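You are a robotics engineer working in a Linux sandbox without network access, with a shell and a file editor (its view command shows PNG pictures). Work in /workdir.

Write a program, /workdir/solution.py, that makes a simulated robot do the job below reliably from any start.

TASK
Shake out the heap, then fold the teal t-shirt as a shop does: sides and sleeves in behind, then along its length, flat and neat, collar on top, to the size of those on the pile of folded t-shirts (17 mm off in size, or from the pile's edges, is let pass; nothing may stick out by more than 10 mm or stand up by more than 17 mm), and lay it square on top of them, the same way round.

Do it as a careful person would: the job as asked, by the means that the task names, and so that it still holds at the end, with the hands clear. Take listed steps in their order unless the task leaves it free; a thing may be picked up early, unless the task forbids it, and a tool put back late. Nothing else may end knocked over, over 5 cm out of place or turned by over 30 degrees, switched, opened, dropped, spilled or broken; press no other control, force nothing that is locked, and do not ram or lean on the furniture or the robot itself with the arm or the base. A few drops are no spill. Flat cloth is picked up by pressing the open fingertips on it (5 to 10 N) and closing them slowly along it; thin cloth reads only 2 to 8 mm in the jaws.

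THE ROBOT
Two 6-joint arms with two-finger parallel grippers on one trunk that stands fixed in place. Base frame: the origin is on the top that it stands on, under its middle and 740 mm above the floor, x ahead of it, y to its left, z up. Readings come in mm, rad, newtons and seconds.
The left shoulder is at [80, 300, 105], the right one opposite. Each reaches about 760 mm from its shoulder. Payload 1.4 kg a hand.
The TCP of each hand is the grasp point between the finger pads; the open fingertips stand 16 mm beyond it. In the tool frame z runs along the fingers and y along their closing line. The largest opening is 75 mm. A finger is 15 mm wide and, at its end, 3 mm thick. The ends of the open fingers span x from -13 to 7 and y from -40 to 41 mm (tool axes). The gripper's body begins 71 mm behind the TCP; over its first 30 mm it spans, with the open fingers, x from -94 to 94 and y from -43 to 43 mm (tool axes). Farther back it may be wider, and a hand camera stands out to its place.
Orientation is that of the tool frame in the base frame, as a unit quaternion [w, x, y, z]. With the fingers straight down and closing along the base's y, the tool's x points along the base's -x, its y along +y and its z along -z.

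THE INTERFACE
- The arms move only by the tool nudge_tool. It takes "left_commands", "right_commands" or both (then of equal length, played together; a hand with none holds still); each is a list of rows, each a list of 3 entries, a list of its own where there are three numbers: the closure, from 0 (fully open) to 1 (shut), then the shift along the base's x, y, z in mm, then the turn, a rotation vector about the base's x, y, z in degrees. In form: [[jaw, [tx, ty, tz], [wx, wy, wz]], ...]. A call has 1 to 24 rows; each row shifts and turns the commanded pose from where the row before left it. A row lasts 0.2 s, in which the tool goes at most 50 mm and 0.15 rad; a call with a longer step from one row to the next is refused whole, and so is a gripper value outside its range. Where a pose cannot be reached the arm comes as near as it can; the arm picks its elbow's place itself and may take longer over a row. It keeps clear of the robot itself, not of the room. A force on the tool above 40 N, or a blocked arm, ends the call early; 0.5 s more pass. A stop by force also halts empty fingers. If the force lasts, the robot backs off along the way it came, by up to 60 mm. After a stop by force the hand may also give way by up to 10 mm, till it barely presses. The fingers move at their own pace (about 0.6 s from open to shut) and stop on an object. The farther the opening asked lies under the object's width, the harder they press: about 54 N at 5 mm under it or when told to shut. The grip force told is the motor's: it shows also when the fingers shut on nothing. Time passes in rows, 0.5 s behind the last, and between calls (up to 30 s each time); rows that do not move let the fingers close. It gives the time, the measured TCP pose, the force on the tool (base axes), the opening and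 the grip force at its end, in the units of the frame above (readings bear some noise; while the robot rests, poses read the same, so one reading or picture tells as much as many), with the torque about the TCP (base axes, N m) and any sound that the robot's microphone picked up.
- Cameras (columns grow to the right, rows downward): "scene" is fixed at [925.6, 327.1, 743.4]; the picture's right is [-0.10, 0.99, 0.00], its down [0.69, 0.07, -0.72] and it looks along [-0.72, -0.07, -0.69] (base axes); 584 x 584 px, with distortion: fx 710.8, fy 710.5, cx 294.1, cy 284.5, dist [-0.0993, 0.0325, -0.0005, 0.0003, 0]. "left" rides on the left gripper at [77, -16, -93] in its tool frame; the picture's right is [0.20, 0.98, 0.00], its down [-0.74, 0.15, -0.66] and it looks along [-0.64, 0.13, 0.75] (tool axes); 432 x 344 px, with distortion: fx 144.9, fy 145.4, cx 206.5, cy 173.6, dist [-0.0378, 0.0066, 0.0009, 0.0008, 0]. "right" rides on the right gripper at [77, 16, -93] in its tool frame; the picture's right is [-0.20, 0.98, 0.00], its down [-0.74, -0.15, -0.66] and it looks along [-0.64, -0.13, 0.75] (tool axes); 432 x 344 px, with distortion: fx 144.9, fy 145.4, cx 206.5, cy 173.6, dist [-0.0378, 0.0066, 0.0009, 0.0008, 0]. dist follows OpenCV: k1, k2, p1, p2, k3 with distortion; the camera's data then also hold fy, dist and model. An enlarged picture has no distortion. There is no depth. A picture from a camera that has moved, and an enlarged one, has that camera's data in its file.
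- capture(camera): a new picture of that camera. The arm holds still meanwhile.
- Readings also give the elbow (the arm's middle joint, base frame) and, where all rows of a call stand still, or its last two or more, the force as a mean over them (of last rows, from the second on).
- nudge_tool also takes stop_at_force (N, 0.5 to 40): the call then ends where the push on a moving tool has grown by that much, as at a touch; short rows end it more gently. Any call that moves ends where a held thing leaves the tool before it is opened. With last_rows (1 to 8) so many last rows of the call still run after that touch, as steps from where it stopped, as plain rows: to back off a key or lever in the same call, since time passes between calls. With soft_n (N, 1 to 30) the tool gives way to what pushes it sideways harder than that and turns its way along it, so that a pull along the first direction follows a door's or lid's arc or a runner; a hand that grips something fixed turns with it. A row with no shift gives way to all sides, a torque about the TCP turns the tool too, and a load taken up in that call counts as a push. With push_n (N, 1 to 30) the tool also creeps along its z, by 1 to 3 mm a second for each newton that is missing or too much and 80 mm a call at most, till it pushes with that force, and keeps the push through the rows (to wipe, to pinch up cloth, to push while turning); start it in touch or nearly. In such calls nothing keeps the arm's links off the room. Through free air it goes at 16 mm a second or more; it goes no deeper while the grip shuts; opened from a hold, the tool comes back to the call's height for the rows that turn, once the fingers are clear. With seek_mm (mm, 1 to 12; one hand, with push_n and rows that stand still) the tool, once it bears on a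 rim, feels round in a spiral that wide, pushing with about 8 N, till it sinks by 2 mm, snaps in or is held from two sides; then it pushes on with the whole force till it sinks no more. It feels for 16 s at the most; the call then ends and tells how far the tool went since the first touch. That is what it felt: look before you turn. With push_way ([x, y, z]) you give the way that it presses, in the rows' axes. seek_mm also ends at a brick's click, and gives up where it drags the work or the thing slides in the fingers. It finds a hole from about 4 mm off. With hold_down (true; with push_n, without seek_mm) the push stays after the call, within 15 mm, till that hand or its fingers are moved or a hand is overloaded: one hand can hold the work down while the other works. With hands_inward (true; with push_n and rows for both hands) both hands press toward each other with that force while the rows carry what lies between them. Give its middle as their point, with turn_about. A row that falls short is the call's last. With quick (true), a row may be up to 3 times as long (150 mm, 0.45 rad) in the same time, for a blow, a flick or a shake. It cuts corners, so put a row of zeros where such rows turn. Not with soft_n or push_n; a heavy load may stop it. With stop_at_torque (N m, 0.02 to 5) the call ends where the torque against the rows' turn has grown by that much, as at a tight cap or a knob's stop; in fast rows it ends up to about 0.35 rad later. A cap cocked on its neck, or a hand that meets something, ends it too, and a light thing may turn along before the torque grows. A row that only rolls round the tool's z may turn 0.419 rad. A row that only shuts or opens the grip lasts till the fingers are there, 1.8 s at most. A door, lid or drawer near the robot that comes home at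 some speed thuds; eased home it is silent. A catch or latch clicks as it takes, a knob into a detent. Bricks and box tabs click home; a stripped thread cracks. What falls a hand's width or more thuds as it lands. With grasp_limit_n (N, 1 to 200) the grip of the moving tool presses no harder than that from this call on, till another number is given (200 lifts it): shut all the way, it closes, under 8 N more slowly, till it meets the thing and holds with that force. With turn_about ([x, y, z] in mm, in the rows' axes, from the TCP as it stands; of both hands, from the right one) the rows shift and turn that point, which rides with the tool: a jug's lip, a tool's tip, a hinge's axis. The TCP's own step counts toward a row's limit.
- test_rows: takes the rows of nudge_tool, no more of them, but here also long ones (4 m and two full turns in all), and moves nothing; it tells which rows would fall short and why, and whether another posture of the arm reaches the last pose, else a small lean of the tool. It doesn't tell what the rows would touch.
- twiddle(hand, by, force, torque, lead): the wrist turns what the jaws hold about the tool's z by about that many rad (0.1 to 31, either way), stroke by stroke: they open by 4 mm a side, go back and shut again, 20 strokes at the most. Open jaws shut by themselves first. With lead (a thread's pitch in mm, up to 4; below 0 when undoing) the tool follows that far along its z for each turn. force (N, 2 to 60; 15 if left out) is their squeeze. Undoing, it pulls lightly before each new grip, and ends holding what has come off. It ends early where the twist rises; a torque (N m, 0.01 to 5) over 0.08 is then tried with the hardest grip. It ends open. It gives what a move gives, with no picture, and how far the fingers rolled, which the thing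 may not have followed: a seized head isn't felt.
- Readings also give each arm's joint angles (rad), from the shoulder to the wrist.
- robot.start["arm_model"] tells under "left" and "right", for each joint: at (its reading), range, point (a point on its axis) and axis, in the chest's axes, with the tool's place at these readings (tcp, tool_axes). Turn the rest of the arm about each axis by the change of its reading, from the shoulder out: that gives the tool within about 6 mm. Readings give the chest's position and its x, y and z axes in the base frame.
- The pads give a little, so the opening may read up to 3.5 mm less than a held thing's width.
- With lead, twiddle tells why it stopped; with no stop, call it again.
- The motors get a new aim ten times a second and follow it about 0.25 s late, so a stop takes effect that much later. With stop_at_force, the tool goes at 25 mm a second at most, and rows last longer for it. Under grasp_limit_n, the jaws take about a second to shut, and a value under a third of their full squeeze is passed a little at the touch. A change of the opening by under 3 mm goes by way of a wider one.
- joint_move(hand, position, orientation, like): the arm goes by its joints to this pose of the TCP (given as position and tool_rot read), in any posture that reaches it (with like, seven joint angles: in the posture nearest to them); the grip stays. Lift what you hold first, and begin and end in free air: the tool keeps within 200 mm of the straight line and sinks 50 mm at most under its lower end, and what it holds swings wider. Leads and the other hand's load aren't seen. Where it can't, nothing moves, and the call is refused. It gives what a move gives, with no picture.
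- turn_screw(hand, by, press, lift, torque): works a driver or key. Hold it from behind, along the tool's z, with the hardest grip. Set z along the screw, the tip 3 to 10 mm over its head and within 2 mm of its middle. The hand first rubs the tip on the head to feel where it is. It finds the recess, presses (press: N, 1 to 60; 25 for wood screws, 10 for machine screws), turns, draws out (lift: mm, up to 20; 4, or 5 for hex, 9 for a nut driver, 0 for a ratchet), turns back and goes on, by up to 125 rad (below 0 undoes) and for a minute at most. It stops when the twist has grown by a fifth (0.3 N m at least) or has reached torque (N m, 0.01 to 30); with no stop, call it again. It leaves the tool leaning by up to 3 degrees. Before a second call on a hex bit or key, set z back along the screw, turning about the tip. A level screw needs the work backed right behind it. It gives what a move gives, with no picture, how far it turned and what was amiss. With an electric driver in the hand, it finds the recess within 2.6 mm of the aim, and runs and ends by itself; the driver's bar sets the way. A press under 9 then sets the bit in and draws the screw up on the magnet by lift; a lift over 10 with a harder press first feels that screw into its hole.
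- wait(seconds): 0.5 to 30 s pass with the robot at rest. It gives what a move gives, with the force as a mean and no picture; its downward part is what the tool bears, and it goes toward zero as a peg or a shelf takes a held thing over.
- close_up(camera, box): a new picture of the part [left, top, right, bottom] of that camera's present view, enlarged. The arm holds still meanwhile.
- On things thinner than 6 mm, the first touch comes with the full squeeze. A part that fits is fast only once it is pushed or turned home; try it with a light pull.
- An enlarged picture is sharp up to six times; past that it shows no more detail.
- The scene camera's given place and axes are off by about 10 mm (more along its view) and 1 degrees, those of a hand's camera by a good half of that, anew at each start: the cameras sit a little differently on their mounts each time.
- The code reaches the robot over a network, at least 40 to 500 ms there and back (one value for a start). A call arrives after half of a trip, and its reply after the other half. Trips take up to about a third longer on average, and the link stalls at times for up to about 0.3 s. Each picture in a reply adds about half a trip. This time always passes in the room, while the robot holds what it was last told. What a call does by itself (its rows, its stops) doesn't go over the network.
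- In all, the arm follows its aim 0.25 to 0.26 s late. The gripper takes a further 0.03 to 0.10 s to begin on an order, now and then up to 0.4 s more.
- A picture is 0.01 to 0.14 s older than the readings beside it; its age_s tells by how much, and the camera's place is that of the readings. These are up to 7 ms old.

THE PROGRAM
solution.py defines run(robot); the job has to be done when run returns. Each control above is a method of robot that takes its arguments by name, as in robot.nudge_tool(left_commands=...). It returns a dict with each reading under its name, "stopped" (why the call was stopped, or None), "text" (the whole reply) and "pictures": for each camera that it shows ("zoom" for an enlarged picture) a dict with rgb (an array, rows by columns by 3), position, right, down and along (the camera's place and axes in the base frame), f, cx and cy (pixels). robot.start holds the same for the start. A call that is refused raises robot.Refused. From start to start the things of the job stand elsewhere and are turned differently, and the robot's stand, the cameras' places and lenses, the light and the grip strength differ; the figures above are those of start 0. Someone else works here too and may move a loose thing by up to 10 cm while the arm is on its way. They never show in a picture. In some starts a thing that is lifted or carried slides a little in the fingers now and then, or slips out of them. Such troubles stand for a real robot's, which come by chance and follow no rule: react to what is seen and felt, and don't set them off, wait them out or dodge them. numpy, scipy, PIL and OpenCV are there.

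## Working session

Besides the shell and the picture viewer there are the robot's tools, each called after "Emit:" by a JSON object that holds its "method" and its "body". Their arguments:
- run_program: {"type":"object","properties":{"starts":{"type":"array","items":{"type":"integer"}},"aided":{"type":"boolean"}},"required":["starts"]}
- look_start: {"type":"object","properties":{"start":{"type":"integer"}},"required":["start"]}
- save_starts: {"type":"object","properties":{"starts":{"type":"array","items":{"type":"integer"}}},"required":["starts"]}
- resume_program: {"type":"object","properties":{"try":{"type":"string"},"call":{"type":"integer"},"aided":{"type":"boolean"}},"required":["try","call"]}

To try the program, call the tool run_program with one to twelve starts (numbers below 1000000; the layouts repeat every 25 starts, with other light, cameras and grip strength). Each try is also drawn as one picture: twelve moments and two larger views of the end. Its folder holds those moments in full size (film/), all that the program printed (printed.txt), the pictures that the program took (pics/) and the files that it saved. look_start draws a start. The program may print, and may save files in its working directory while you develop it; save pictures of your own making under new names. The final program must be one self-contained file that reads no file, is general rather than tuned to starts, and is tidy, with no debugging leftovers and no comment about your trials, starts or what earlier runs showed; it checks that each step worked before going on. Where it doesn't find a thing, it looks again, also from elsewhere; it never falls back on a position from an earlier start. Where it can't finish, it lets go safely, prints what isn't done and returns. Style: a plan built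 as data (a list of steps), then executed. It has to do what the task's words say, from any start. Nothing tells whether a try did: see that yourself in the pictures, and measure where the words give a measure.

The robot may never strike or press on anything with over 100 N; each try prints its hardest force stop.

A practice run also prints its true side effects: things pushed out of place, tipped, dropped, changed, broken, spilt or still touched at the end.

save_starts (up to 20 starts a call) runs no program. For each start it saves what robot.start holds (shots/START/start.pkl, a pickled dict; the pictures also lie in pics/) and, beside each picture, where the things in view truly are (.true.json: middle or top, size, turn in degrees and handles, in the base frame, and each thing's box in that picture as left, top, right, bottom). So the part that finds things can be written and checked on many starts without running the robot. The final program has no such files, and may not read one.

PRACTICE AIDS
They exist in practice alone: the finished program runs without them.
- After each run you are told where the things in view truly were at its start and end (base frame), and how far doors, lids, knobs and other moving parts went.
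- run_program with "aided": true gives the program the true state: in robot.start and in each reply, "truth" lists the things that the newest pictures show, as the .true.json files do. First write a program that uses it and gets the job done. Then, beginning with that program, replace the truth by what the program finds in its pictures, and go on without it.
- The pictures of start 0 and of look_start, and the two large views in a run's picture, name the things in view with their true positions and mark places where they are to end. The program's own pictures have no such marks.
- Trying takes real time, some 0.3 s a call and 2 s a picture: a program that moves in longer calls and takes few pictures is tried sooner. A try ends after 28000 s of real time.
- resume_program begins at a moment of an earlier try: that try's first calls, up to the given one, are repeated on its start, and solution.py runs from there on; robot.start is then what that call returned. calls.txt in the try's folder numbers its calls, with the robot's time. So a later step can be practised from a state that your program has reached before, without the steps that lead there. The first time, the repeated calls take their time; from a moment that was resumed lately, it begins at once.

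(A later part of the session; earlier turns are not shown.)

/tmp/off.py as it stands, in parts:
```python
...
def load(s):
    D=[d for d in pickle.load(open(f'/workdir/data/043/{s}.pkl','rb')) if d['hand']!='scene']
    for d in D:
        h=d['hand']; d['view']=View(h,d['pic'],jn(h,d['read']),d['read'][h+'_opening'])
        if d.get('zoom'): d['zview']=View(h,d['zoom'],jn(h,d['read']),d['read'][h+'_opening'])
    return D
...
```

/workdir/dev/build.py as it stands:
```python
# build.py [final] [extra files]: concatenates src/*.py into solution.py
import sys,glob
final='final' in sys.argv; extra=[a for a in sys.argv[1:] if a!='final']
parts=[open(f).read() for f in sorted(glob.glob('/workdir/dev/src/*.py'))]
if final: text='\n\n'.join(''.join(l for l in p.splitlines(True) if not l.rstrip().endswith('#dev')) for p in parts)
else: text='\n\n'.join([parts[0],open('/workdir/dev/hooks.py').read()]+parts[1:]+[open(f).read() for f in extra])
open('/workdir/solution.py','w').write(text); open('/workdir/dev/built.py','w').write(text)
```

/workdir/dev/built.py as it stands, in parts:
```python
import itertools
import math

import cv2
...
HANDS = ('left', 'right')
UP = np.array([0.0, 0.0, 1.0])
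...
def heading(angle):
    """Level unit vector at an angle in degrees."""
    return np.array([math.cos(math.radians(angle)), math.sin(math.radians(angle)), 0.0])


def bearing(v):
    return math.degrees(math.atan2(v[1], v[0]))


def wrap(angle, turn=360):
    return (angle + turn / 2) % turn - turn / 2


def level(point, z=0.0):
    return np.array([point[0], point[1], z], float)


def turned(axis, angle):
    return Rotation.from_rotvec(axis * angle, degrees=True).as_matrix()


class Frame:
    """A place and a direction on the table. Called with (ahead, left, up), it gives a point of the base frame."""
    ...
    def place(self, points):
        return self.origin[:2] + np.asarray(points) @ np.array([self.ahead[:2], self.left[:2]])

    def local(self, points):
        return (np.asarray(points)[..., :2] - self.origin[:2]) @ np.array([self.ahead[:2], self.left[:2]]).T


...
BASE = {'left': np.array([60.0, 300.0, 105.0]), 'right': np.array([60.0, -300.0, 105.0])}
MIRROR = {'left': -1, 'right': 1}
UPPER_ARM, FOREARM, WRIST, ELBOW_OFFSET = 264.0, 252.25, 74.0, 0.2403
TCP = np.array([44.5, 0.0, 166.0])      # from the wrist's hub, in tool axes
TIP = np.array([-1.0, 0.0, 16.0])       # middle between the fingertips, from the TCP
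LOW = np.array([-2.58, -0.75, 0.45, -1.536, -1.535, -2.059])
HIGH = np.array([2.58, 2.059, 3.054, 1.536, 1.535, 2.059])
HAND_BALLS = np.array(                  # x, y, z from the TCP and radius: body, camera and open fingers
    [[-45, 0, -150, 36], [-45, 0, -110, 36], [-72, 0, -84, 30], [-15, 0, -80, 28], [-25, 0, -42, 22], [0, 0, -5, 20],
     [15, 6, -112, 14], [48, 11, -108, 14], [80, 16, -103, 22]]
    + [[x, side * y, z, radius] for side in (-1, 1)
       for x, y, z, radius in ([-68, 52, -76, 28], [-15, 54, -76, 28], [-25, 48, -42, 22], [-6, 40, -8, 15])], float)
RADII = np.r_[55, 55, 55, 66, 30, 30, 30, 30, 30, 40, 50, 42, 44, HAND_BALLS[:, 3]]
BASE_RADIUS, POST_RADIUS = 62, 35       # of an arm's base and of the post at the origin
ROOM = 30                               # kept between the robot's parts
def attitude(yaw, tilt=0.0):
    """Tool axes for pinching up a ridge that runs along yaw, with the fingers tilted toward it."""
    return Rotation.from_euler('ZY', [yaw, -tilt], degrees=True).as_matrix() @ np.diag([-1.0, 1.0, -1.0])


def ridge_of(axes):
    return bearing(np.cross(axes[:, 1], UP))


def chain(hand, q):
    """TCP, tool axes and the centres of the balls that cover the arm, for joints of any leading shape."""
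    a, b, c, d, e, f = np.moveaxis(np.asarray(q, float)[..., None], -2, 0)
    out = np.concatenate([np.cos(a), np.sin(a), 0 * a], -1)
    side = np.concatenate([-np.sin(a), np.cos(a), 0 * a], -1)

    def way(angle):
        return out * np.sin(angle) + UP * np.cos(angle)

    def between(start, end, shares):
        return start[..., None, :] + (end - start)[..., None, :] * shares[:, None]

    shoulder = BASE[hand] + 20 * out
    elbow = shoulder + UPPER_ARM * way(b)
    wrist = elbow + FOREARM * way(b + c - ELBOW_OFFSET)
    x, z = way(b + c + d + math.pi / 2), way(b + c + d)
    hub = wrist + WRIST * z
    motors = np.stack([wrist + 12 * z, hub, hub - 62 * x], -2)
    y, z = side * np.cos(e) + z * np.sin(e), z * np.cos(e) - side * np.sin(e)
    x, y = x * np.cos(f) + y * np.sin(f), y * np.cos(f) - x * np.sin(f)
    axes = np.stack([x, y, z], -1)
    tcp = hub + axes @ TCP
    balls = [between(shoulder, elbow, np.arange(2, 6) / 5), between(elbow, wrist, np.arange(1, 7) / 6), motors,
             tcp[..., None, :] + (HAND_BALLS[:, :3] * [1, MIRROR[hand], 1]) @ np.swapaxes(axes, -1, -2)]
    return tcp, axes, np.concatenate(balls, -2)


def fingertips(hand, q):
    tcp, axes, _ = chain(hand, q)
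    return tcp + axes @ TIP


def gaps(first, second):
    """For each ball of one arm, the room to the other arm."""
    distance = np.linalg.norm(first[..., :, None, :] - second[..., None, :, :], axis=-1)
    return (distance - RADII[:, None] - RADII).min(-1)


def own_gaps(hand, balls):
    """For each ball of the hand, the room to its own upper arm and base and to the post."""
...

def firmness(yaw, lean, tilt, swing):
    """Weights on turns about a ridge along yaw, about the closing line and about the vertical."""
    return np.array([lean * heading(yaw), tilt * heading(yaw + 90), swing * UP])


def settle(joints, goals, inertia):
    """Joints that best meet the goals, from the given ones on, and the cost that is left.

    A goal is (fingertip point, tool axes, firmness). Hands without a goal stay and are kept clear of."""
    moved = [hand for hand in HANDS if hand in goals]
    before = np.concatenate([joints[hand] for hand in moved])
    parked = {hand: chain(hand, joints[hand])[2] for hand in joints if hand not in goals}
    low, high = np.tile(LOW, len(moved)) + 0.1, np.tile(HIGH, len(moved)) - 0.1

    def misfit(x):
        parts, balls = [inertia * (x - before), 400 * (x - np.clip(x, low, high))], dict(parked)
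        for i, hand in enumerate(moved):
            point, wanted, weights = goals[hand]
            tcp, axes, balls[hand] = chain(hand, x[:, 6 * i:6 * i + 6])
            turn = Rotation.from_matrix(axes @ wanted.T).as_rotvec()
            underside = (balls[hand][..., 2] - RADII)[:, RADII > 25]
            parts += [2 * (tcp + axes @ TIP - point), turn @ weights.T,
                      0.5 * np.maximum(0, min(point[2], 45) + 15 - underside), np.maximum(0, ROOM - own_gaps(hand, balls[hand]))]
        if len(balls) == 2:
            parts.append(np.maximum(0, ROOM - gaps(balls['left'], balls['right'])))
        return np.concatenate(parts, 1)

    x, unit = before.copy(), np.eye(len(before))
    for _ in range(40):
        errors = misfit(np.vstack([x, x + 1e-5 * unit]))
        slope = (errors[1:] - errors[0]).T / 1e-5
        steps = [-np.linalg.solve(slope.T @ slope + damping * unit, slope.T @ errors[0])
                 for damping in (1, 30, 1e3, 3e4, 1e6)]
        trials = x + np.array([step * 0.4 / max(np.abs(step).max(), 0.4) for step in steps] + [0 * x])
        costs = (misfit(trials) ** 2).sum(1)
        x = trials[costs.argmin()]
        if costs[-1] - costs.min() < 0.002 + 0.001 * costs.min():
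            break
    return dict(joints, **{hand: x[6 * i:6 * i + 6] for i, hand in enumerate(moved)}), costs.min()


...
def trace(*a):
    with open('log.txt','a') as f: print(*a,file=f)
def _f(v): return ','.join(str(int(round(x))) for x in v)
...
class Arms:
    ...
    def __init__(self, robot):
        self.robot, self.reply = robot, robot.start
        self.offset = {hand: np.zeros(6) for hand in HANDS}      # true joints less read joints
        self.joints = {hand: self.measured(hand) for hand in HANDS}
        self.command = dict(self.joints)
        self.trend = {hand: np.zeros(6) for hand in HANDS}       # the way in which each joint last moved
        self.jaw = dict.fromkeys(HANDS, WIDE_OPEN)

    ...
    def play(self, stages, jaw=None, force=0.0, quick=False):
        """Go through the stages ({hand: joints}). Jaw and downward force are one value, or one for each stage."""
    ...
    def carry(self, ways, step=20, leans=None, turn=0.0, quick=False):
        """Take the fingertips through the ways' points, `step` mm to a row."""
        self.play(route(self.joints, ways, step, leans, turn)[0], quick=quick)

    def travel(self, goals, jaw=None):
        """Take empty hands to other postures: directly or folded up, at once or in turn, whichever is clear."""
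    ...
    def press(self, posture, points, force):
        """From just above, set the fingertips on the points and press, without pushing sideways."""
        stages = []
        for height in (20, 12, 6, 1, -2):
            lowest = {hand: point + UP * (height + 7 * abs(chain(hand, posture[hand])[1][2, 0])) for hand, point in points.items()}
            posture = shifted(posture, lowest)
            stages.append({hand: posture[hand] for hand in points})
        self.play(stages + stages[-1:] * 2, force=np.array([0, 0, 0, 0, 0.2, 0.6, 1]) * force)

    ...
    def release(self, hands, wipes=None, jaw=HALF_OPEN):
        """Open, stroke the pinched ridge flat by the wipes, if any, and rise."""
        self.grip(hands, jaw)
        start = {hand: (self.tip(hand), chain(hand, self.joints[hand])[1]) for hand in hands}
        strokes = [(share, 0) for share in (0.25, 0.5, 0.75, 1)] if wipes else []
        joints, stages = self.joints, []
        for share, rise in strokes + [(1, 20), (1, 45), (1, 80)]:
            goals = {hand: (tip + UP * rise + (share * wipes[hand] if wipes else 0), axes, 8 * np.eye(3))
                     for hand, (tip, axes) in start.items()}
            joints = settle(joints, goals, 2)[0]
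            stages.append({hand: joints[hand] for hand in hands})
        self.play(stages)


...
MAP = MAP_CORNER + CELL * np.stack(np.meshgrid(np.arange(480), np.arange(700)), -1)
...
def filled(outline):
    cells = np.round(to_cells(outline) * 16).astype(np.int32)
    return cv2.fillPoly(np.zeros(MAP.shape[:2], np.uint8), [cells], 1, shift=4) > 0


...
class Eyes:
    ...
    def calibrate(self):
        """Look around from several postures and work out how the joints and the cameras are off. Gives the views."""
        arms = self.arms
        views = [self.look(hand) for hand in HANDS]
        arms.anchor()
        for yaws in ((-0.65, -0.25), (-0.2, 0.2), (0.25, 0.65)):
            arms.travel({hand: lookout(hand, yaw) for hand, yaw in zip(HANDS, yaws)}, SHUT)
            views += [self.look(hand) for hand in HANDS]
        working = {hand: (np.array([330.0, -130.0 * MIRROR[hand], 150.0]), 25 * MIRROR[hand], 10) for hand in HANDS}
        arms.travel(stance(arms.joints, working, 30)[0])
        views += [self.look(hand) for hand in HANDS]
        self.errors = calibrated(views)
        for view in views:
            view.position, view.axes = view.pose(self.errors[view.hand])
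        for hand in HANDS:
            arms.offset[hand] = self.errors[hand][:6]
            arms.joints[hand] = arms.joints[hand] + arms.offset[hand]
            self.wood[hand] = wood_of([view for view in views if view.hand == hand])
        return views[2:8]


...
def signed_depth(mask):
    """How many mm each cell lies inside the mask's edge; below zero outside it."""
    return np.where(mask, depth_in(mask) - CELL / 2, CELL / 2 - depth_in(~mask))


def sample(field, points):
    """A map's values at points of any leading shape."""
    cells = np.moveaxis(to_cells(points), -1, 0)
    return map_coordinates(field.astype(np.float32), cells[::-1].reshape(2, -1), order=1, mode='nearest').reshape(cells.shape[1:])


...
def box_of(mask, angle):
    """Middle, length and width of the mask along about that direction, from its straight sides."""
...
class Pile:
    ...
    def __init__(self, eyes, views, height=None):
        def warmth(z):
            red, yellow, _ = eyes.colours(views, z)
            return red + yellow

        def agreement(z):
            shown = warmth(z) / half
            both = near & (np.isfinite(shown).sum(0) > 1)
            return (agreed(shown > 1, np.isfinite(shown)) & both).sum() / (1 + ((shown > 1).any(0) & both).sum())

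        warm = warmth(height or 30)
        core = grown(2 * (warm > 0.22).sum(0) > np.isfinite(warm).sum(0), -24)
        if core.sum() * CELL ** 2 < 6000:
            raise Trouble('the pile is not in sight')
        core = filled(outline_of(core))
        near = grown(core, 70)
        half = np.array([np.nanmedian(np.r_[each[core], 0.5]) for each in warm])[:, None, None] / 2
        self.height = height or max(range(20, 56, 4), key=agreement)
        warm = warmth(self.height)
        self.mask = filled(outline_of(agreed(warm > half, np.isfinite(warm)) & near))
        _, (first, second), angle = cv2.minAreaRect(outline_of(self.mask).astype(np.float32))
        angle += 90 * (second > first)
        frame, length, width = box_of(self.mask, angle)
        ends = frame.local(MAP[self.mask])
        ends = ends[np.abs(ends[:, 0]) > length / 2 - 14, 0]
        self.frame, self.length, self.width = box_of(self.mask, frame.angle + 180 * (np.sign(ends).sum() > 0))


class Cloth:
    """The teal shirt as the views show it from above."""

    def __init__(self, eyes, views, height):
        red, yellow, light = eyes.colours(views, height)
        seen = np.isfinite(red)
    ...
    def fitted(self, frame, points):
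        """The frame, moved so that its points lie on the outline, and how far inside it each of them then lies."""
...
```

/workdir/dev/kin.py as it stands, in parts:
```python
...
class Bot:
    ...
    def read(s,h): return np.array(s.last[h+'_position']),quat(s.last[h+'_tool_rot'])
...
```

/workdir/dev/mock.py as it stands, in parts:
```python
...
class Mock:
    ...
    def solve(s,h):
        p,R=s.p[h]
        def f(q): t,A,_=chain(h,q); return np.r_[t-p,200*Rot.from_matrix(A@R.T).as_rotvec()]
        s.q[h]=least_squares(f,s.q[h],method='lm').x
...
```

View /workdir/dev/m1.png

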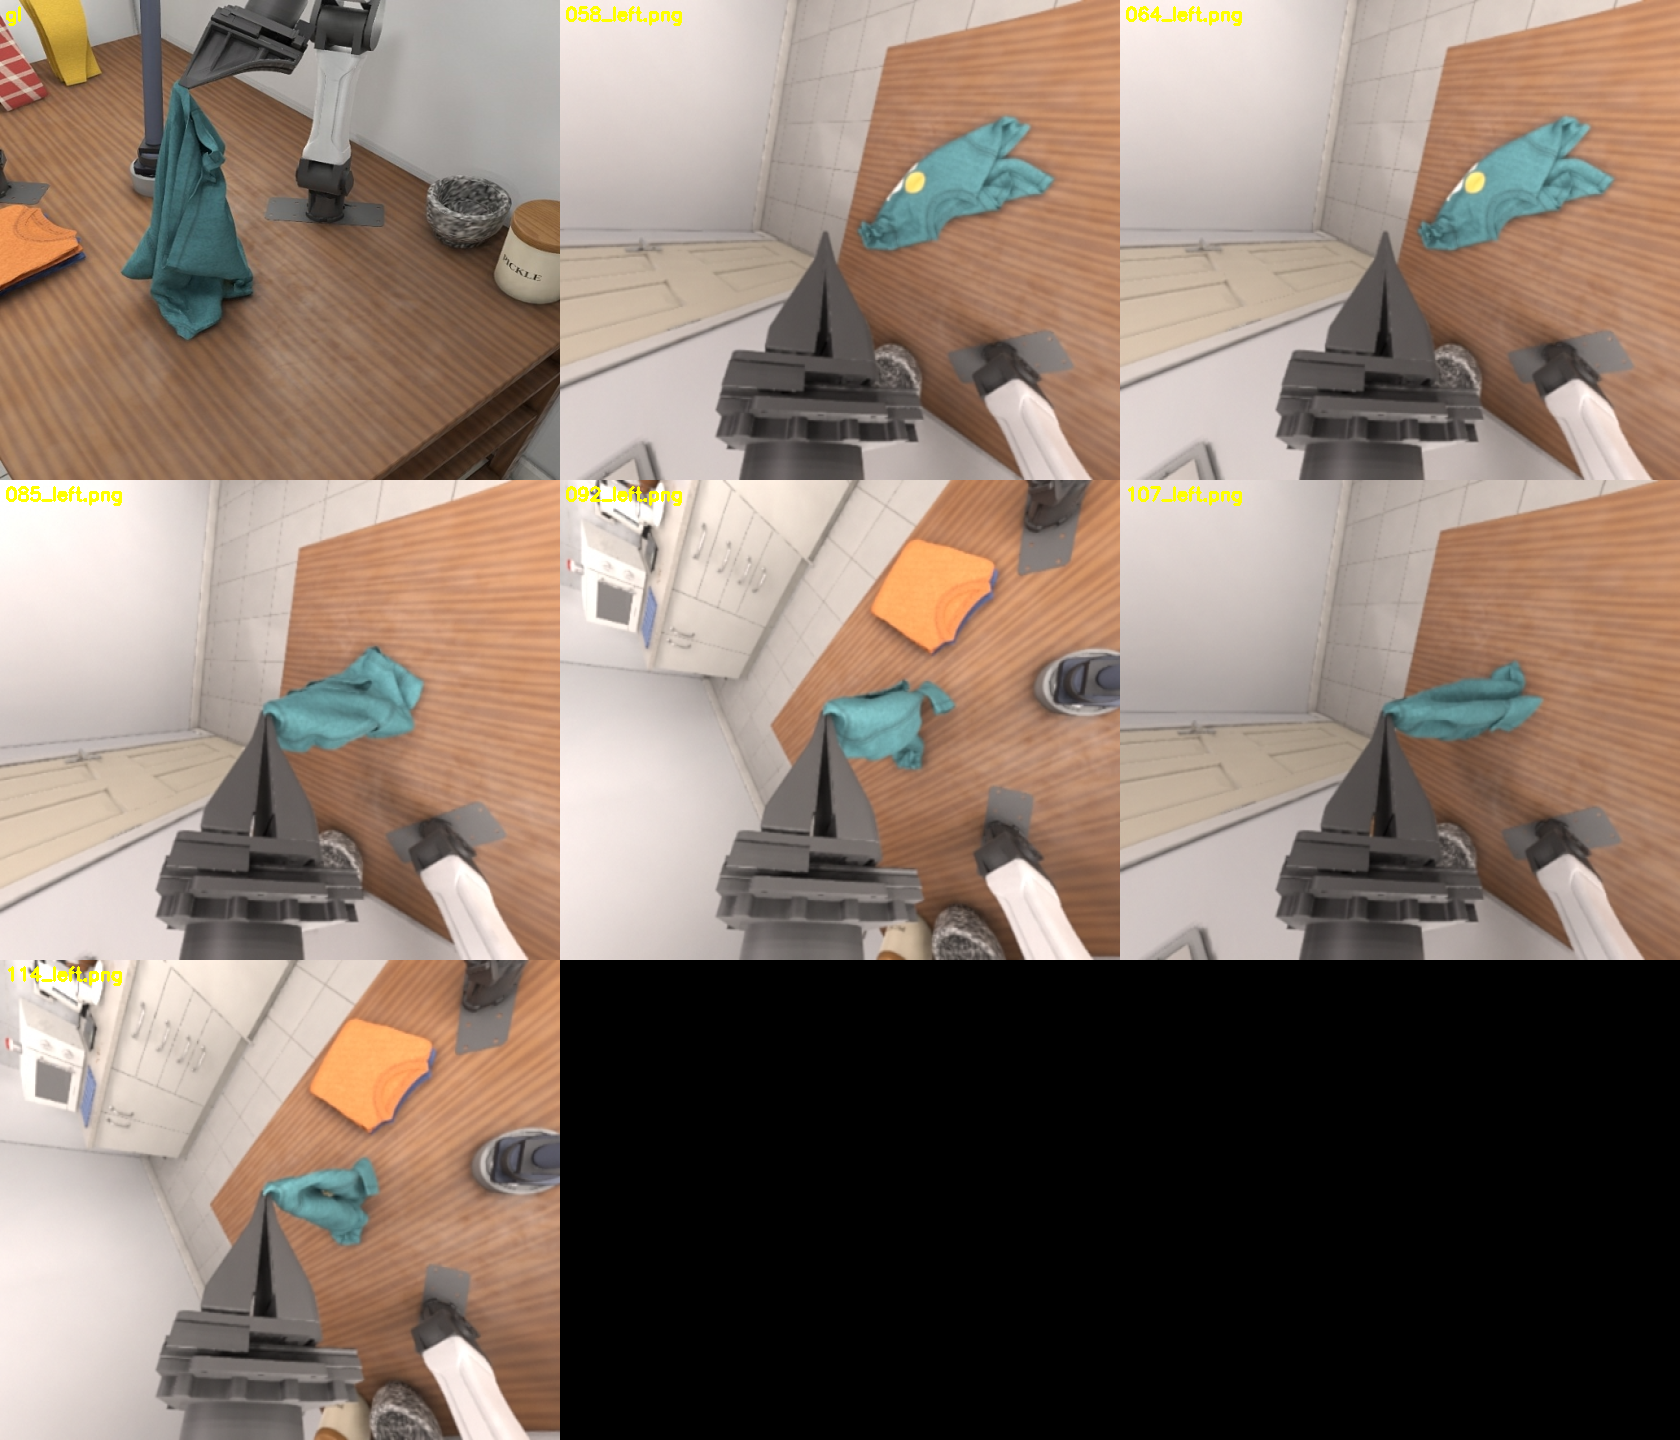

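```bash
cd /workdir/dev; cp -r src src_048; python - <<'E'
s=open('src/a_model.py').read()
i=s.index('def firmness(')
head=s[:i]
head=head.replace("import itertools\nimport math\n","import collections\nimport itertools\nimport math\n")
head=head.replace("UPPER_ARM, FOREARM, WRIST, ELBOW_OFFSET = 264.0, 252.25, 74.0, 0.2403","UPPER_ARM, ELBOW_OFFSET, FOREARM, WRIST = 264.0, 60.0, 245.0, 74.0")
head=head.replace("RADII = np.r_[55, 55, 55, 66, 30, 30, 30, 30, 30, 40, 50, 42, 44, HAND_BALLS[:, 3]]",
"RADII = np.r_[55, 52, 52, 58, 78, 30, 30, 30, 30, 40, 50, 42, 44, HAND_BALLS[:, 3]]\nABOVE_FINGERS = np.r_[[True] * 13, HAND_BALLS[:, 2] < -60]")
head=head.replace("    wrist = elbow + FOREARM * way(b + c - ELBOW_OFFSET)\n","    bend = elbow + ELBOW_OFFSET * way(b + c - math.pi / 2)\n    wrist = bend + FOREARM * way(b + c)\n")
head=head.replace("between(elbow, wrist, np.arange(1, 7) / 6), motors,","between(bend, wrist, np.r_[0.08, 0.4:1:5j]), motors,")
tail='''def firmness(yaw, lean, tilt, swing):
    """Weights on turns about a ridge along yaw, about the closing line and about the vertical."""
    return np.array([lean * heading(yaw), tilt * heading(yaw + 90), swing * UP])


class Planner:
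    """Finds postures ({hand: joints}) that keep the arms clear of each other, of the table and of the pile."""

    def __init__(self):
        self.pile = None

    def settle(self, joints, goals, inertia):
        """Joints that best meet the goals, from the given ones on, and the cost that is left.

        A goal is (fingertip point, tool axes, firmness). Hands without a goal stay and are kept clear of."""
        moved = [hand for hand in HANDS if hand in goals]
        before = np.concatenate([joints[hand] for hand in moved])
        parked = {hand: chain(hand, joints[hand])[2] for hand in joints if hand not in goals}
        low, high = np.tile(LOW, len(moved)) + 0.12, np.tile(HIGH, len(moved)) - 0.12

        def misfit(x):
            parts, balls = [inertia * (x - before), 400 * (x - np.clip(x, low, high))], dict(parked)
            for i, hand in enumerate(moved):
                point, wanted, weights = goals[hand]
                tcp, axes, balls[hand] = chain(hand, x[:, 6 * i:6 * i + 6])
                turn = Rotation.from_matrix(axes @ wanted.T).as_rotvec()
                body, radii = balls[hand][:, ABOVE_FINGERS], RADII[ABOVE_FINGERS]
                parts += [2 * (tcp + axes @ TIP - point), turn @ weights.T,
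                          np.maximum(0, ROOM - own_gaps(hand, balls[hand])),
                          0.5 * np.maximum(0, min(point[2], 45) + 15 + radii - body[..., 2])]
                if self.pile:
                    parts.append(np.maximum(0, 22 + radii - self.pile.distance(body)))
            if len(balls) == 2:
                parts.append(np.maximum(0, ROOM - gaps(balls['left'], balls['right'])))
            return np.concatenate(parts, 1)

        x, unit = before.copy(), np.eye(len(before))
        for _ in range(40):
            errors = misfit(np.vstack([x, x + 1e-5 * unit]))
            slope = (errors[1:] - errors[0]).T / 1e-5
            steps = [-np.linalg.solve(slope.T @ slope + damping * unit, slope.T @ errors[0])
                     for damping in (1, 30, 1e3, 3e4, 1e6)]
            trials = x + np.array([step * 0.4 / max(np.abs(step).max(), 0.4) for step in steps] + [0 * x])
            costs = (misfit(trials) ** 2).sum(1)
            x = trials[costs.argmin()]
            if costs[-1] - costs.min() < 0.002 + 0.001 * costs.min():
                break
        return dict(joints, **{hand: x[6 * i:6 * i + 6] for i, hand in enumerate(moved)}), costs.min()

    def stance(self, joints, grips, swing):
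        """Joints with level fingertips over each grip (point, ridge yaw, tilt), and their cost."""
        joints, goals = dict(joints), {}
        for hand, (point, yaw, tilt) in grips.items():
            toward = point - BASE[hand]
            far = np.clip((np.hypot(*toward[:2]) - 200) / 450, 0, 1)
            roll = math.radians(np.clip(wrap(bearing(toward) - yaw), -105, 105))
            joints[hand] = np.array([math.radians(bearing(toward)), 1.2 * far, 2.2 - 1.5 * far, 0.9 - 0.4 * far, 0, roll])
            goals[hand] = (point, attitude(yaw, tilt), firmness(yaw, 200, 8, swing))
        joints = self.settle(joints, {hand: (point + 30 * UP, *rest) for hand, (point, *rest) in goals.items()}, 0.1)[0]
        joints, cost = self.settle(joints, goals, 0.1)
        return self.shifted(joints, {hand: goals[hand][0] for hand in goals}), cost

    def shifted(self, joints, points):
        """The same attitudes with the fingertips at other points, the closing lines level."""
        goals = {}
        for hand, point in points.items():
            axes = chain(hand, joints[hand])[1]
            yaw = ridge_of(axes)
            tilt = math.degrees(math.atan2(axes[:, 2] @ heading(yaw), -axes[2, 2]))
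            goals[hand] = (point, attitude(yaw, tilt), firmness(yaw, 200, 30, 60))
        return self.settle(joints, goals, 1)[0]

    def route(self, joints, ways, step, leans=None, turn=0.0):
        """Joints that take the fingertips through the ways' points, in steps of that length, and their mean cost.

        Two hands turn with the line between them, one hand by `turn` degrees. At each point the fingers lean
        by `leans` degrees to the left of that line (from the right hand to the left one), if they can."""
        hands = list(ways)
        points = {hand: np.array([fingertips(hand, joints[hand]), *ways[hand]]) for hand in hands}
        start = {hand: chain(hand, joints[hand])[1] for hand in hands}
        legs = np.max([np.linalg.norm(np.diff(points[hand], axis=0), axis=1) for hand in hands], 0)
        marks = np.r_[0, np.cumsum(legs + 1e-6)]
        stops = np.linspace(0, marks[-1], math.ceil(marks[-1] / step) + 1)
        track = {hand: np.stack([np.interp(stops, marks, column) for column in points[hand].T], 1) for hand in hands}
        if len(hands) == 2:
            across = track['left'] - track['right']
            line = np.degrees(np.unwrap(np.arctan2(across[:, 1], across[:, 0])))
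        else:
            line = ridge_of(start[hands[0]]) + turn * stops / stops[-1]
        lean = {}
        for hand in hands:
            fingers = start[hand][:, 2]
            now = math.degrees(math.atan2(fingers @ heading(line[0] + 90), -fingers[2]))
            lean[hand] = np.interp(stops, marks, np.r_[now, leans or np.zeros(len(legs))]) - now
        stages, total = [], 0.0
        for i in range(1, len(stops)):
            goals = {hand: (track[hand][i],
                            turned(heading(line[i]), lean[hand][i]) @ turned(UP, line[i] - line[0]) @ start[hand],
                            firmness(line[i], 8, 20, 20)) for hand in hands}
            joints, cost = self.settle(joints, goals, 4)
            stages.append({hand: joints[hand] for hand in hands})
            total += cost
        return stages, total / len(stages)

    def best_stance(self, joints, grips, ways, leans=None, swing=30):
        """Of the ways to stand over the grips (point, ridge yaw), the one that best suits what follows, and its cost."""
        options = {}
        for hand, (point, yaw) in grips.items():
            tried = [(self.stance({}, {hand: (point, yaw + flip, tilt)}, swing)[1], yaw + flip, tilt)
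                     for flip in (0, 180) for tilt in (-15, 5, 30)]
            options[hand] = [(point, yaw, tilt) for cost, yaw, tilt in tried if cost < min(tried)[0] + 90]
        found = []
        for choice in itertools.product(*options.values()):
            posture, cost = self.stance(joints, dict(zip(grips, choice)), swing)
            if all(max(np.abs(posture[hand] - other[hand]).max() for hand in grips) > 0.15 for other, _ in found):
                found.append((posture, cost + self.route(posture, ways, 90, leans)[1]))
        return min(found, key=lambda option: option[1])
'''
open('src/a_model.py','w').write(head+tail)

s=open('src/b_arms.py').read()
s=s.replace("        self.robot, self.reply = robot, robot.start\n","        self.robot, self.reply, self.planner = robot, robot.start, Planner()\n")
s=s.replace("self.play(route(self.joints","self.play(self.planner.route(self.joints").replace("posture = shifted(posture","posture = self.planner.shifted(posture").replace("joints = settle(joints","joints = self.planner.settle(joints")
open('src/b_arms.py','w').write(s)
s=open('src/c_eyes.py').read()
s=s.replace("arms.travel(stance(arms.joints","arms.travel(arms.planner.stance(arms.joints")
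open('src/c_eyes.py','w').write(s)
E
python - <<'E'
import sys,pickle,glob; sys.path.insert(0,'/workdir/dev')
exec(open('/workdir/dev/src/a_model.py').read())
Q,y=pickle.load(open('/workdir/data/049/fit.pkl','rb'))
g=gaps(*[chain(h,Q[h])[2] for h in HANDS]).min(1); print(np.percentile(g[y==1],[5,25,50,75,90,95,99,100]).round(),np.percentile(g[y==0],[1,5,25,50]).round())
import built; print(np.abs(built.chain('left',Q['left'])[0]-chain('left',Q['left'])[0]).max())
E
python - <<'E'
import pickle,glob
for f in sorted(glob.glob('/workdir/data/04[38]/*/k001*')):
    d=pickle.load(open(f,'rb')); print(f[14:22],list(d.keys()), d.get('pile',{}).get('height'), d.get('pile',{}).get('frame'))
E
```

```text
[-36. -25. -15.  -7.  -2.   2.   5.  12.] [-54. -43. -33. -14.]
0.03404989985313023
048/11/k ['top', 'pile', 'errors', 'wood'] 40 (array([ 261.92041061, -153.97296432,    0.        ]), np.float64(130.72586966745644))
048/13/k ['top', 'pile', 'errors', 'wood'] 28 (array([ 241.38837762, -126.1461847 ,    0.        ]), np.float64(163.00807969816208))
048/14/k ['top', 'pile', 'errors', 'wood'] 32 (array([ 266.52477587, -168.46194906,    0.        ]), np.float64(151.11358736013798))
048/15/k ['top', 'pile', 'errors', 'wood'] 28 (array([ 219.52275396, -111.7739444 ,    0.        ]), np.float64(112.91432620156745))
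048/16/k ['top', 'pile', 'errors', 'wood'] 36 (array([ 216.76519853, -105.17794009,    0.        ]), np.float64(130.22699610966313))
048/18/k ['top', 'pile', 'errors', 'wood'] 40 (array([ 226.6397628 , -106.96273626,    0.        ]), np.float64(138.07506558429472))
048/19/k ['top', 'pile', 'errors', 'wood'] 36 (array([ 263.25508144, -186.43567022,    0.        ]), np.float64(147.88929721415067))
048/2/k0 ['top', 'pile', 'errors', 'wood'] 24 (array([ 263.82950296, -159.40728225,    0.        ]), np.float64(113.50487662894511))
048/22/k ['top', 'pile', 'errors', 'wood'] 36 (array([ 235.43068682, -134.37833217,    0.        ]), np.float64(122.07681526475685))
048/23/k ['top', 'pile', 'errors', 'wood'] 36 (array([ 251.6537485, -109.3337251,    0.       ]), np.float64(168.65060961265303))
048/5/k0 ['top', 'pile', 'errors', 'wood'] 36 (array([ 269.06508115, -171.21769331,    0.        ]), np.float64(147.55019770487633))
048/9/k0 ['top', 'pile', 'errors', 'wood'] 40 (array([207.39862913, -81.35218335,   0.        ]), np.float64(149.18863006485086))
```

```bash
cd /workdir/dev; python - <<'E'
s=open('src/d_things.py').read()
s=s.replace('''        self.frame, self.length, self.width = box_of(self.mask, frame.angle + 180 * (np.sign(ends).sum() > 0))
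''','''        self.frame, self.length, self.width = box_of(self.mask, frame.angle + 180 * (np.sign(ends).sum() > 0))

    def distance(self, points):
        """How far points lie outside the pile."""
        beyond = np.concatenate([np.abs(self.frame.local(points)) - [self.length / 2 + 8, self.width / 2 + 8],
                                 points[..., 2:] - self.height - 8], -1)
        return np.linalg.norm(np.maximum(beyond, 0), axis=-1) + np.minimum(beyond.max(-1), 0)
''')
open('src/d_things.py','w').write(s)
E
cat > src/e_shirt.py <<'E'
# ------------------------------------------------------------------ how the shirt lies
# Its frame has the origin on the hem's middle and points to the collar; places on it are (ahead, left) in mm.

LENGTH, HALF_WIDTH, SUN = 430, 151, 300     # the sun is the yellow disc of the print on the chest


def mirrored(points):
    return np.array([(ahead, side * left) for side in (1, -1) for ahead, left in points[::side]], float)


COLLAR_MARKS = mirrored([(413, 15), (422, 42), (418, 72), (405, 100)])


def hem_marks(half):
    return mirrored([(0, left) for left in (15, 45, 75, 105)] + [(ahead, half) for ahead in (35, 60, 85, 110)])


def hem_of(cloth):
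    """The shirt's frame and half its width, if the hem and both its corners lie flat."""
    found = []
    for angle in range(0, 360, 4):
        ahead, left = Frame((0, 0), angle).local(cloth.outline).T
        back = np.percentile(ahead, 3)
        sides = left[(ahead > back + 35) & (ahead < back + 100)]
        half = np.ptp(sides) / 2 - 3
        if abs(half - HALF_WIDTH) < 22:
            frame = Frame(Frame((0, 0), angle)(back, (sides.min() + sides.max()) / 2), angle)
            found.append((np.abs(sample(cloth.depth, frame.place(hem_marks(half)))).mean(), half, frame))
    if found:
        _, half, frame = min(found, key=lambda option: option[0])
        frame, misfit = cloth.fitted(frame, hem_marks(half))
        trace('  hem?', round(half), _f(misfit))  #dev
        if np.percentile(np.abs(misfit), 85) < 9:
            return frame, half
    return None
E
python build.py; cat > /tmp/rc.py <<'E'
import sys,pickle,glob,os; sys.path.insert(0,'/workdir/dev'); os.chdir('/tmp')
import built as B
from built import *
def cloth_of(f):
    d=pickle.load(open(f,'rb')); c=Cloth.__new__(Cloth); c.outline=d['outline']; c.sun=d['sun']; c.mask=filled(c.outline); c.depth=signed_depth(c.mask); c.area=c.mask.sum()*4; c.middle=MAP[c.mask].mean(0); return c,d
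if __name__=='__main__':
  ims=[]
  for f in sorted(glob.glob('/workdir/data/048/*/k*cloth.pkl')):
    c,d=cloth_of(f); msg=[]; B.trace=lambda *a:msg.append(a); h=hem_of(c); t=d['truth']; C=np.array(t['own_corners'])[:,:2] if t else np.zeros((4,2))
    true=np.linalg.norm(C[0]-C[1])>270 and sample(c.depth,C[:2]).max()<16
    if h or true or msg:
        print(f[18:-10],bool(h),true,msg and msg[0][1:],h and np.round(h[0].local(C[:2])).tolist(),h and c.sun is not None and h[0].local(c.sun).round(), h and h[0].local(c.outline)[:,0].max().round())
        if h and h[0].local(c.outline)[:,0].max()>385:
            L=h[0].local(c.outline); print('     top',[int(L[np.abs(L[:,1]-w)<3,0].max()) for w in range(-140,141,14)])
E
python /tmp/rc.py
```

```text
11/k003 False False (133, '15,0,-11,-19,0,-2,-18,-35,18,1,-18,-32,-37,-18,-1,17') None None None
11/k006 False False (147, '1,1,1,-2,-15,-14,-12,-12,-2,-2,-2,-2,22,-2,-1,0') None None None
11/k007 False False (133, '9,10,1,-10,1,1,-16,-22,29,11,-8,-28,-39,-22,-5,2') None None None
11/k010 True True (155, '1,1,1,-2,1,2,3,1,3,2,2,0,-2,-1,1,2') [[11.0, -148.0], [15.0, 148.0]] False 302.0
11/k013 False False (170, '7,1,-2,-1,12,0,-11,-25,-26,-7,6,0,-4,-2,-3,2') None None None
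11/k014 False False (165, '1,2,1,-3,8,-8,-24,-44,-46,-22,-2,0,-11,-4,-2,1') None None None
13/k003 False False (131, '-25,-19,-6,0,-4,-17,-28,-40,1,-7,-9,-13,-6,11,23,0') None None None
13/k006 True True (157, '1,1,0,-1,4,2,1,0,1,2,2,1,-1,0,0,2') [[5.0, -150.0], [-1.0, 168.0]] False 330.0
13/k009 False False (167, '0,4,5,-1,-8,10,1,-4,-13,11,20,0,-9,-4,0,0') None None None
13/k010 False False (149, '0,2,1,-15,-18,-7,3,21,-28,-7,0,0,-1,0,-2,0') None None None
13/k013 False False (166, '1,-6,-12,-1,2,-4,-13,-26,-31,-18,0,0,-9,-3,10,6') None None None
14/k003 False False (165, '2,2,2,0,7,-9,-19,-2,43,25,2,-22,-33,-23,-14,-4') None None None
14/k006 True True (156, '1,1,0,0,3,1,2,2,2,2,3,1,-2,-1,-1,0') [[-5.0, -163.0], [-10.0, 152.0]] False 326.0
14/k009 True True (170, '0,0,1,-2,2,18,2,-21,-10,1,-1,5,-4,0,1,1') [[78.0, 170.0], [88.0, -112.0]] False 113.0
14/k012 False False (169, '0,1,-6,-17,-2,2,-3,-28,-14,-2,0,1,-9,-2,2,3') None None None
14/k013 False False (134, '6,-1,-15,-25,-22,-6,7,16,-16,-6,5,12,-2,0,2,13') None None None
14/k016 True False (151, '0,-1,-1,0,-5,-6,0,10,0,1,-3,-4,0,1,0,0') [[-8.0, -147.0], [-11.0, 121.0]] False 288.0
15/k003 False False (167, '2,1,0,0,-13,-16,-2,14,39,17,-3,-24,-24,-13,-2,3') None None None
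15/k006 True True (155, '1,0,-2,-2,-1,2,3,3,2,2,0,1,-2,0,1,2') [[12.0, -142.0], [13.0, 135.0]] False 316.0
15/k008 True False (157, '0,1,-1,0,0,2,3,3,3,3,2,1,-1,0,0,0') [[31.0, 155.0], [27.0, -141.0]] False 394.0
     top [352, 358, 364, 369, 374, 384, 392, 388, 385, 383, 383, 384, 387, 392, 387, 380, 374, 368, 359, 350, 339]
15/k011 False False (151, '0,1,-9,-34,-30,-10,0,12,-5,-2,1,1,0,1,1,-2') None None None
15/k013 False False (156, '0,0,-12,-37,-33,-14,-3,8,-10,-3,0,0,-2,1,3,1') None None None
15/k016 False False (168, '-2,-1,-17,-39,-25,-11,2,16,-4,-1,1,3,-2,1,2,1') None None None
15/k019 True True (157, '1,0,0,-2,2,2,2,1,1,2,3,2,-2,-1,1,1') [[9.0, 151.0], [9.0, -146.0]] False 312.0
16/k003 False False (159, '-4,-13,-21,-29,-15,1,11,29,-16,-7,0,7,-1,0,3,6') None None None
16/k006 False False (149, '0,0,0,-24,-34,-17,0,15,-7,-3,1,2,-4,0,4,1') None None None
16/k007 False False (136, '-1,-26,-14,2,6,0,-5,-14,20,0,-18,-36,-27,-9,0,5') None None None
16/k010 False False (167, '1,0,-14,-32,-28,-13,-2,10,-6,-2,-1,2,-3,1,2,2') None None None
16/k012 False False (168, '1,1,-14,-33,-26,-14,-2,10,-7,-2,-1,1,-4,1,1,0') None None None
16/k015 False False (166, '-1,-1,-14,-35,-26,-12,2,14,-6,-2,1,3,-2,1,2,1') None None None
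16/k018 True True (160, '1,0,0,-1,0,1,1,1,2,1,0,-1,0,-1,1,0') [[12.0, 159.0], [14.0, -146.0]] False 313.0
16/k020 True True (158, '1,0,-1,1,1,1,0,1,8,6,2,-2,1,-2,-1,0') [[4.0, 157.0], [6.0, -149.0]] False 413.0
     top [371, 379, 384, 391, 397, 404, 412, 408, 405, 403, 402, 402, 405, 409, 412, 400, 393, 387, 380, 374, 367]
18/k003 False False (164, '0,7,3,-7,-1,3,0,-8,26,44,23,2,-16,-9,-3,1') None None None
18/k006 True True (158, '1,0,-1,0,2,1,2,3,2,2,3,0,-1,-1,1,1') [[11.0, -146.0], [17.0, 161.0]] False 302.0
18/k009 False False (158, '2,2,1,-9,-2,1,2,-15,-1,23,33,9,-9,-7,-4,1') None None None
18/k010 False False (161, '1,-1,-3,-7,0,-3,-25,-49,19,5,-6,-16,-27,-10,3,1') None None None
18/k013 False False (169, '0,0,1,-1,2,-12,-29,-47,-28,-3,1,-2,-2,-2,0,0') None None None
18/k014 False False (170, '1,2,0,-5,-1,-1,-20,-31,-24,-9,-3,0,-6,-3,1,0') None None None
19/k003 False False (159, '4,4,0,-1,7,1,-19,-6,34,15,-3,-23,-31,-21,-11,1') None None None
19/k005 False False (165, '3,-1,1,-8,-20,-4,-1,-8,-13,2,-11,-33,-30,-5,-2,9') None None None
2/k003 False False (138, '-1,8,10,-1,-2,2,0,-12,43,23,0,-23,-43,-33,-27,-16') None None None
2/k006 True True (156, '1,1,1,0,2,2,2,2,3,4,3,0,0,0,-1,-1') [[0.0, -155.0], [-2.0, 158.0]] False 309.0
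2/k009 False False (169, '-3,-3,-6,4,12,4,-5,-26,-20,0,14,-1,-2,3,5,1') None None None
2/k010 False False (151, '1,1,-13,-27,2,1,-15,-36,27,5,-1,0,-7,-4,-1,0') None None None
2/k013 False True (163, '-1,1,-1,0,0,0,-17,-35,-30,-16,0,0,-1,-1,1,1') None None None
22/k003 False False (154, '3,5,-2,-7,2,1,0,-10,56,37,15,-4,-3,-6,-2,7') None None None
22/k006 True True (157, '1,-1,0,-1,1,2,2,3,1,2,2,1,-1,1,0,1') [[8.0, -153.0], [1.0, 160.0]] False 309.0
22/k009 True False (173, '0,-4,-6,1,-5,2,3,-6,15,17,2,-7,-3,0,2,1') [[62.0, 157.0], [65.0, -126.0]] False 129.0
22/k010 False False (154, '1,-1,-1,3,18,2,-10,-26,44,24,1,-13,-7,-3,0,1') None None None
22/k013 False False (172, '3,4,-13,-25,-22,-3,12,24,-8,-1,2,5,-5,-1,0,2') None None None
22/k015 False False (170, '2,4,-13,-28,-22,-6,9,22,-9,-2,2,3,-3,0,0,1') None None None
22/k018 False False (172, '-1,0,-17,-35,-27,-13,1,15,-9,-2,1,2,0,2,1,0') None None None
23/k003 False False (147, '9,17,13,-15,-22,-1,0,-20,39,17,-2,-22,-46,-28,-12,1') None None None
23/k006 True True (158, '1,1,0,-1,-1,2,3,3,2,2,2,1,-3,-2,1,2') [[12.0, -156.0], [19.0, 157.0]] False 366.0
23/k009 False False (165, '2,1,0,-3,15,23,0,-5,-13,7,18,0,-17,-6,-1,1') None None None
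23/k010 False False (169, '2,-1,-1,1,1,15,23,2,2,14,1,1,-1,2,1,-1') None None None
23/k013 False False (163, '2,-1,-2,-1,1,1,-1,-13,14,1,-11,-21,-34,-19,3,3') None None None
23/k014 False False (144, '2,-9,-18,-29,-20,0,14,38,-31,-17,-2,9,-1,-1,10,13') None None None
5/k003 False False (143, '-1,1,3,-1,-1,-1,2,-15,48,40,16,0,-35,-25,-2,-1') None None None
5/k006 True True (157, '1,0,0,-1,2,1,0,0,1,2,3,-1,-2,0,1,1') [[19.0, -152.0], [10.0, 165.0]] False 328.0
5/k009 False False (162, '-1,-9,-2,4,16,4,-14,-36,5,26,19,-1,-6,2,4,2') None None None
5/k010 False False (135, '1,-1,-15,-34,-20,-4,13,33,-30,-18,-9,1,0,-4,1,1') None None None
5/k013 True True (156, '1,1,0,-2,0,-1,3,2,2,2,1,-2,-1,0,1,1') [[11.0, -138.0], [8.0, 150.0]] False 283.0
5/k015 True True (154, '1,1,0,-3,1,0,1,1,1,1,1,-1,-3,1,1,1') [[38.0, 156.0], [34.0, -143.0]] False 389.0
     top [344, 350, 359, 367, 374, 380, 383, 388, 382, 375, 372, 374, 376, 380, 384, 376, 371, 362, 355, 343, 332]
5/k018 False True (169, '-11,-2,0,2,-1,-1,-8,-26,-19,-4,2,-17,-3,1,-1,-4') None None None
9/k003 False False (166, '-1,2,2,-6,2,18,2,-18,22,32,15,-3,1,1,-3,-1') None None None
9/k004 False False (164, '8,7,-14,-31,-22,0,22,44,-21,1,0,-3,2,2,-1,-6') None None None
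9/k007 False False (153, '7,-1,-13,-28,-18,0,23,46,-42,-23,0,-1,-8,-2,5,14') None None None
9/k010 False False (166, '-1,-1,-12,-31,-21,-7,9,25,-7,-2,0,2,-2,0,3,1') None None None
9/k013 True False (155, '2,2,1,-3,-3,2,2,0,3,2,-2,-10,0,0,0,0') [[37.0, 137.0], [24.0, -126.0]] False 313.0
9/k015 True True (161, '-1,2,0,1,3,1,-2,-5,3,0,-1,-3,1,-2,-1,0') [[16.0, 143.0], [12.0, -135.0]] [267.  -4.] 410.0
     top [359, 366, 374, 381, 389, 395, 402, 396, 395, 395, 396, 400, 406, 409, 399, 392, 388, 382, 377, 371, 366]
9/k017 False False (136, '2,2,-1,-12,-2,5,-7,-12,-13,-7,-1,2,-4,0,0,1') None None None
9/k019 False False (131, '19,-2,-23,-44,-38,-19,0,18,-9,2,0,-5,-18,1,18,28') None None None
9/k021 False False (143, '-4,6,6,3,-1,-2,-1,0,56,33,10,-13,-34,-26,-18,-14') None None None
```

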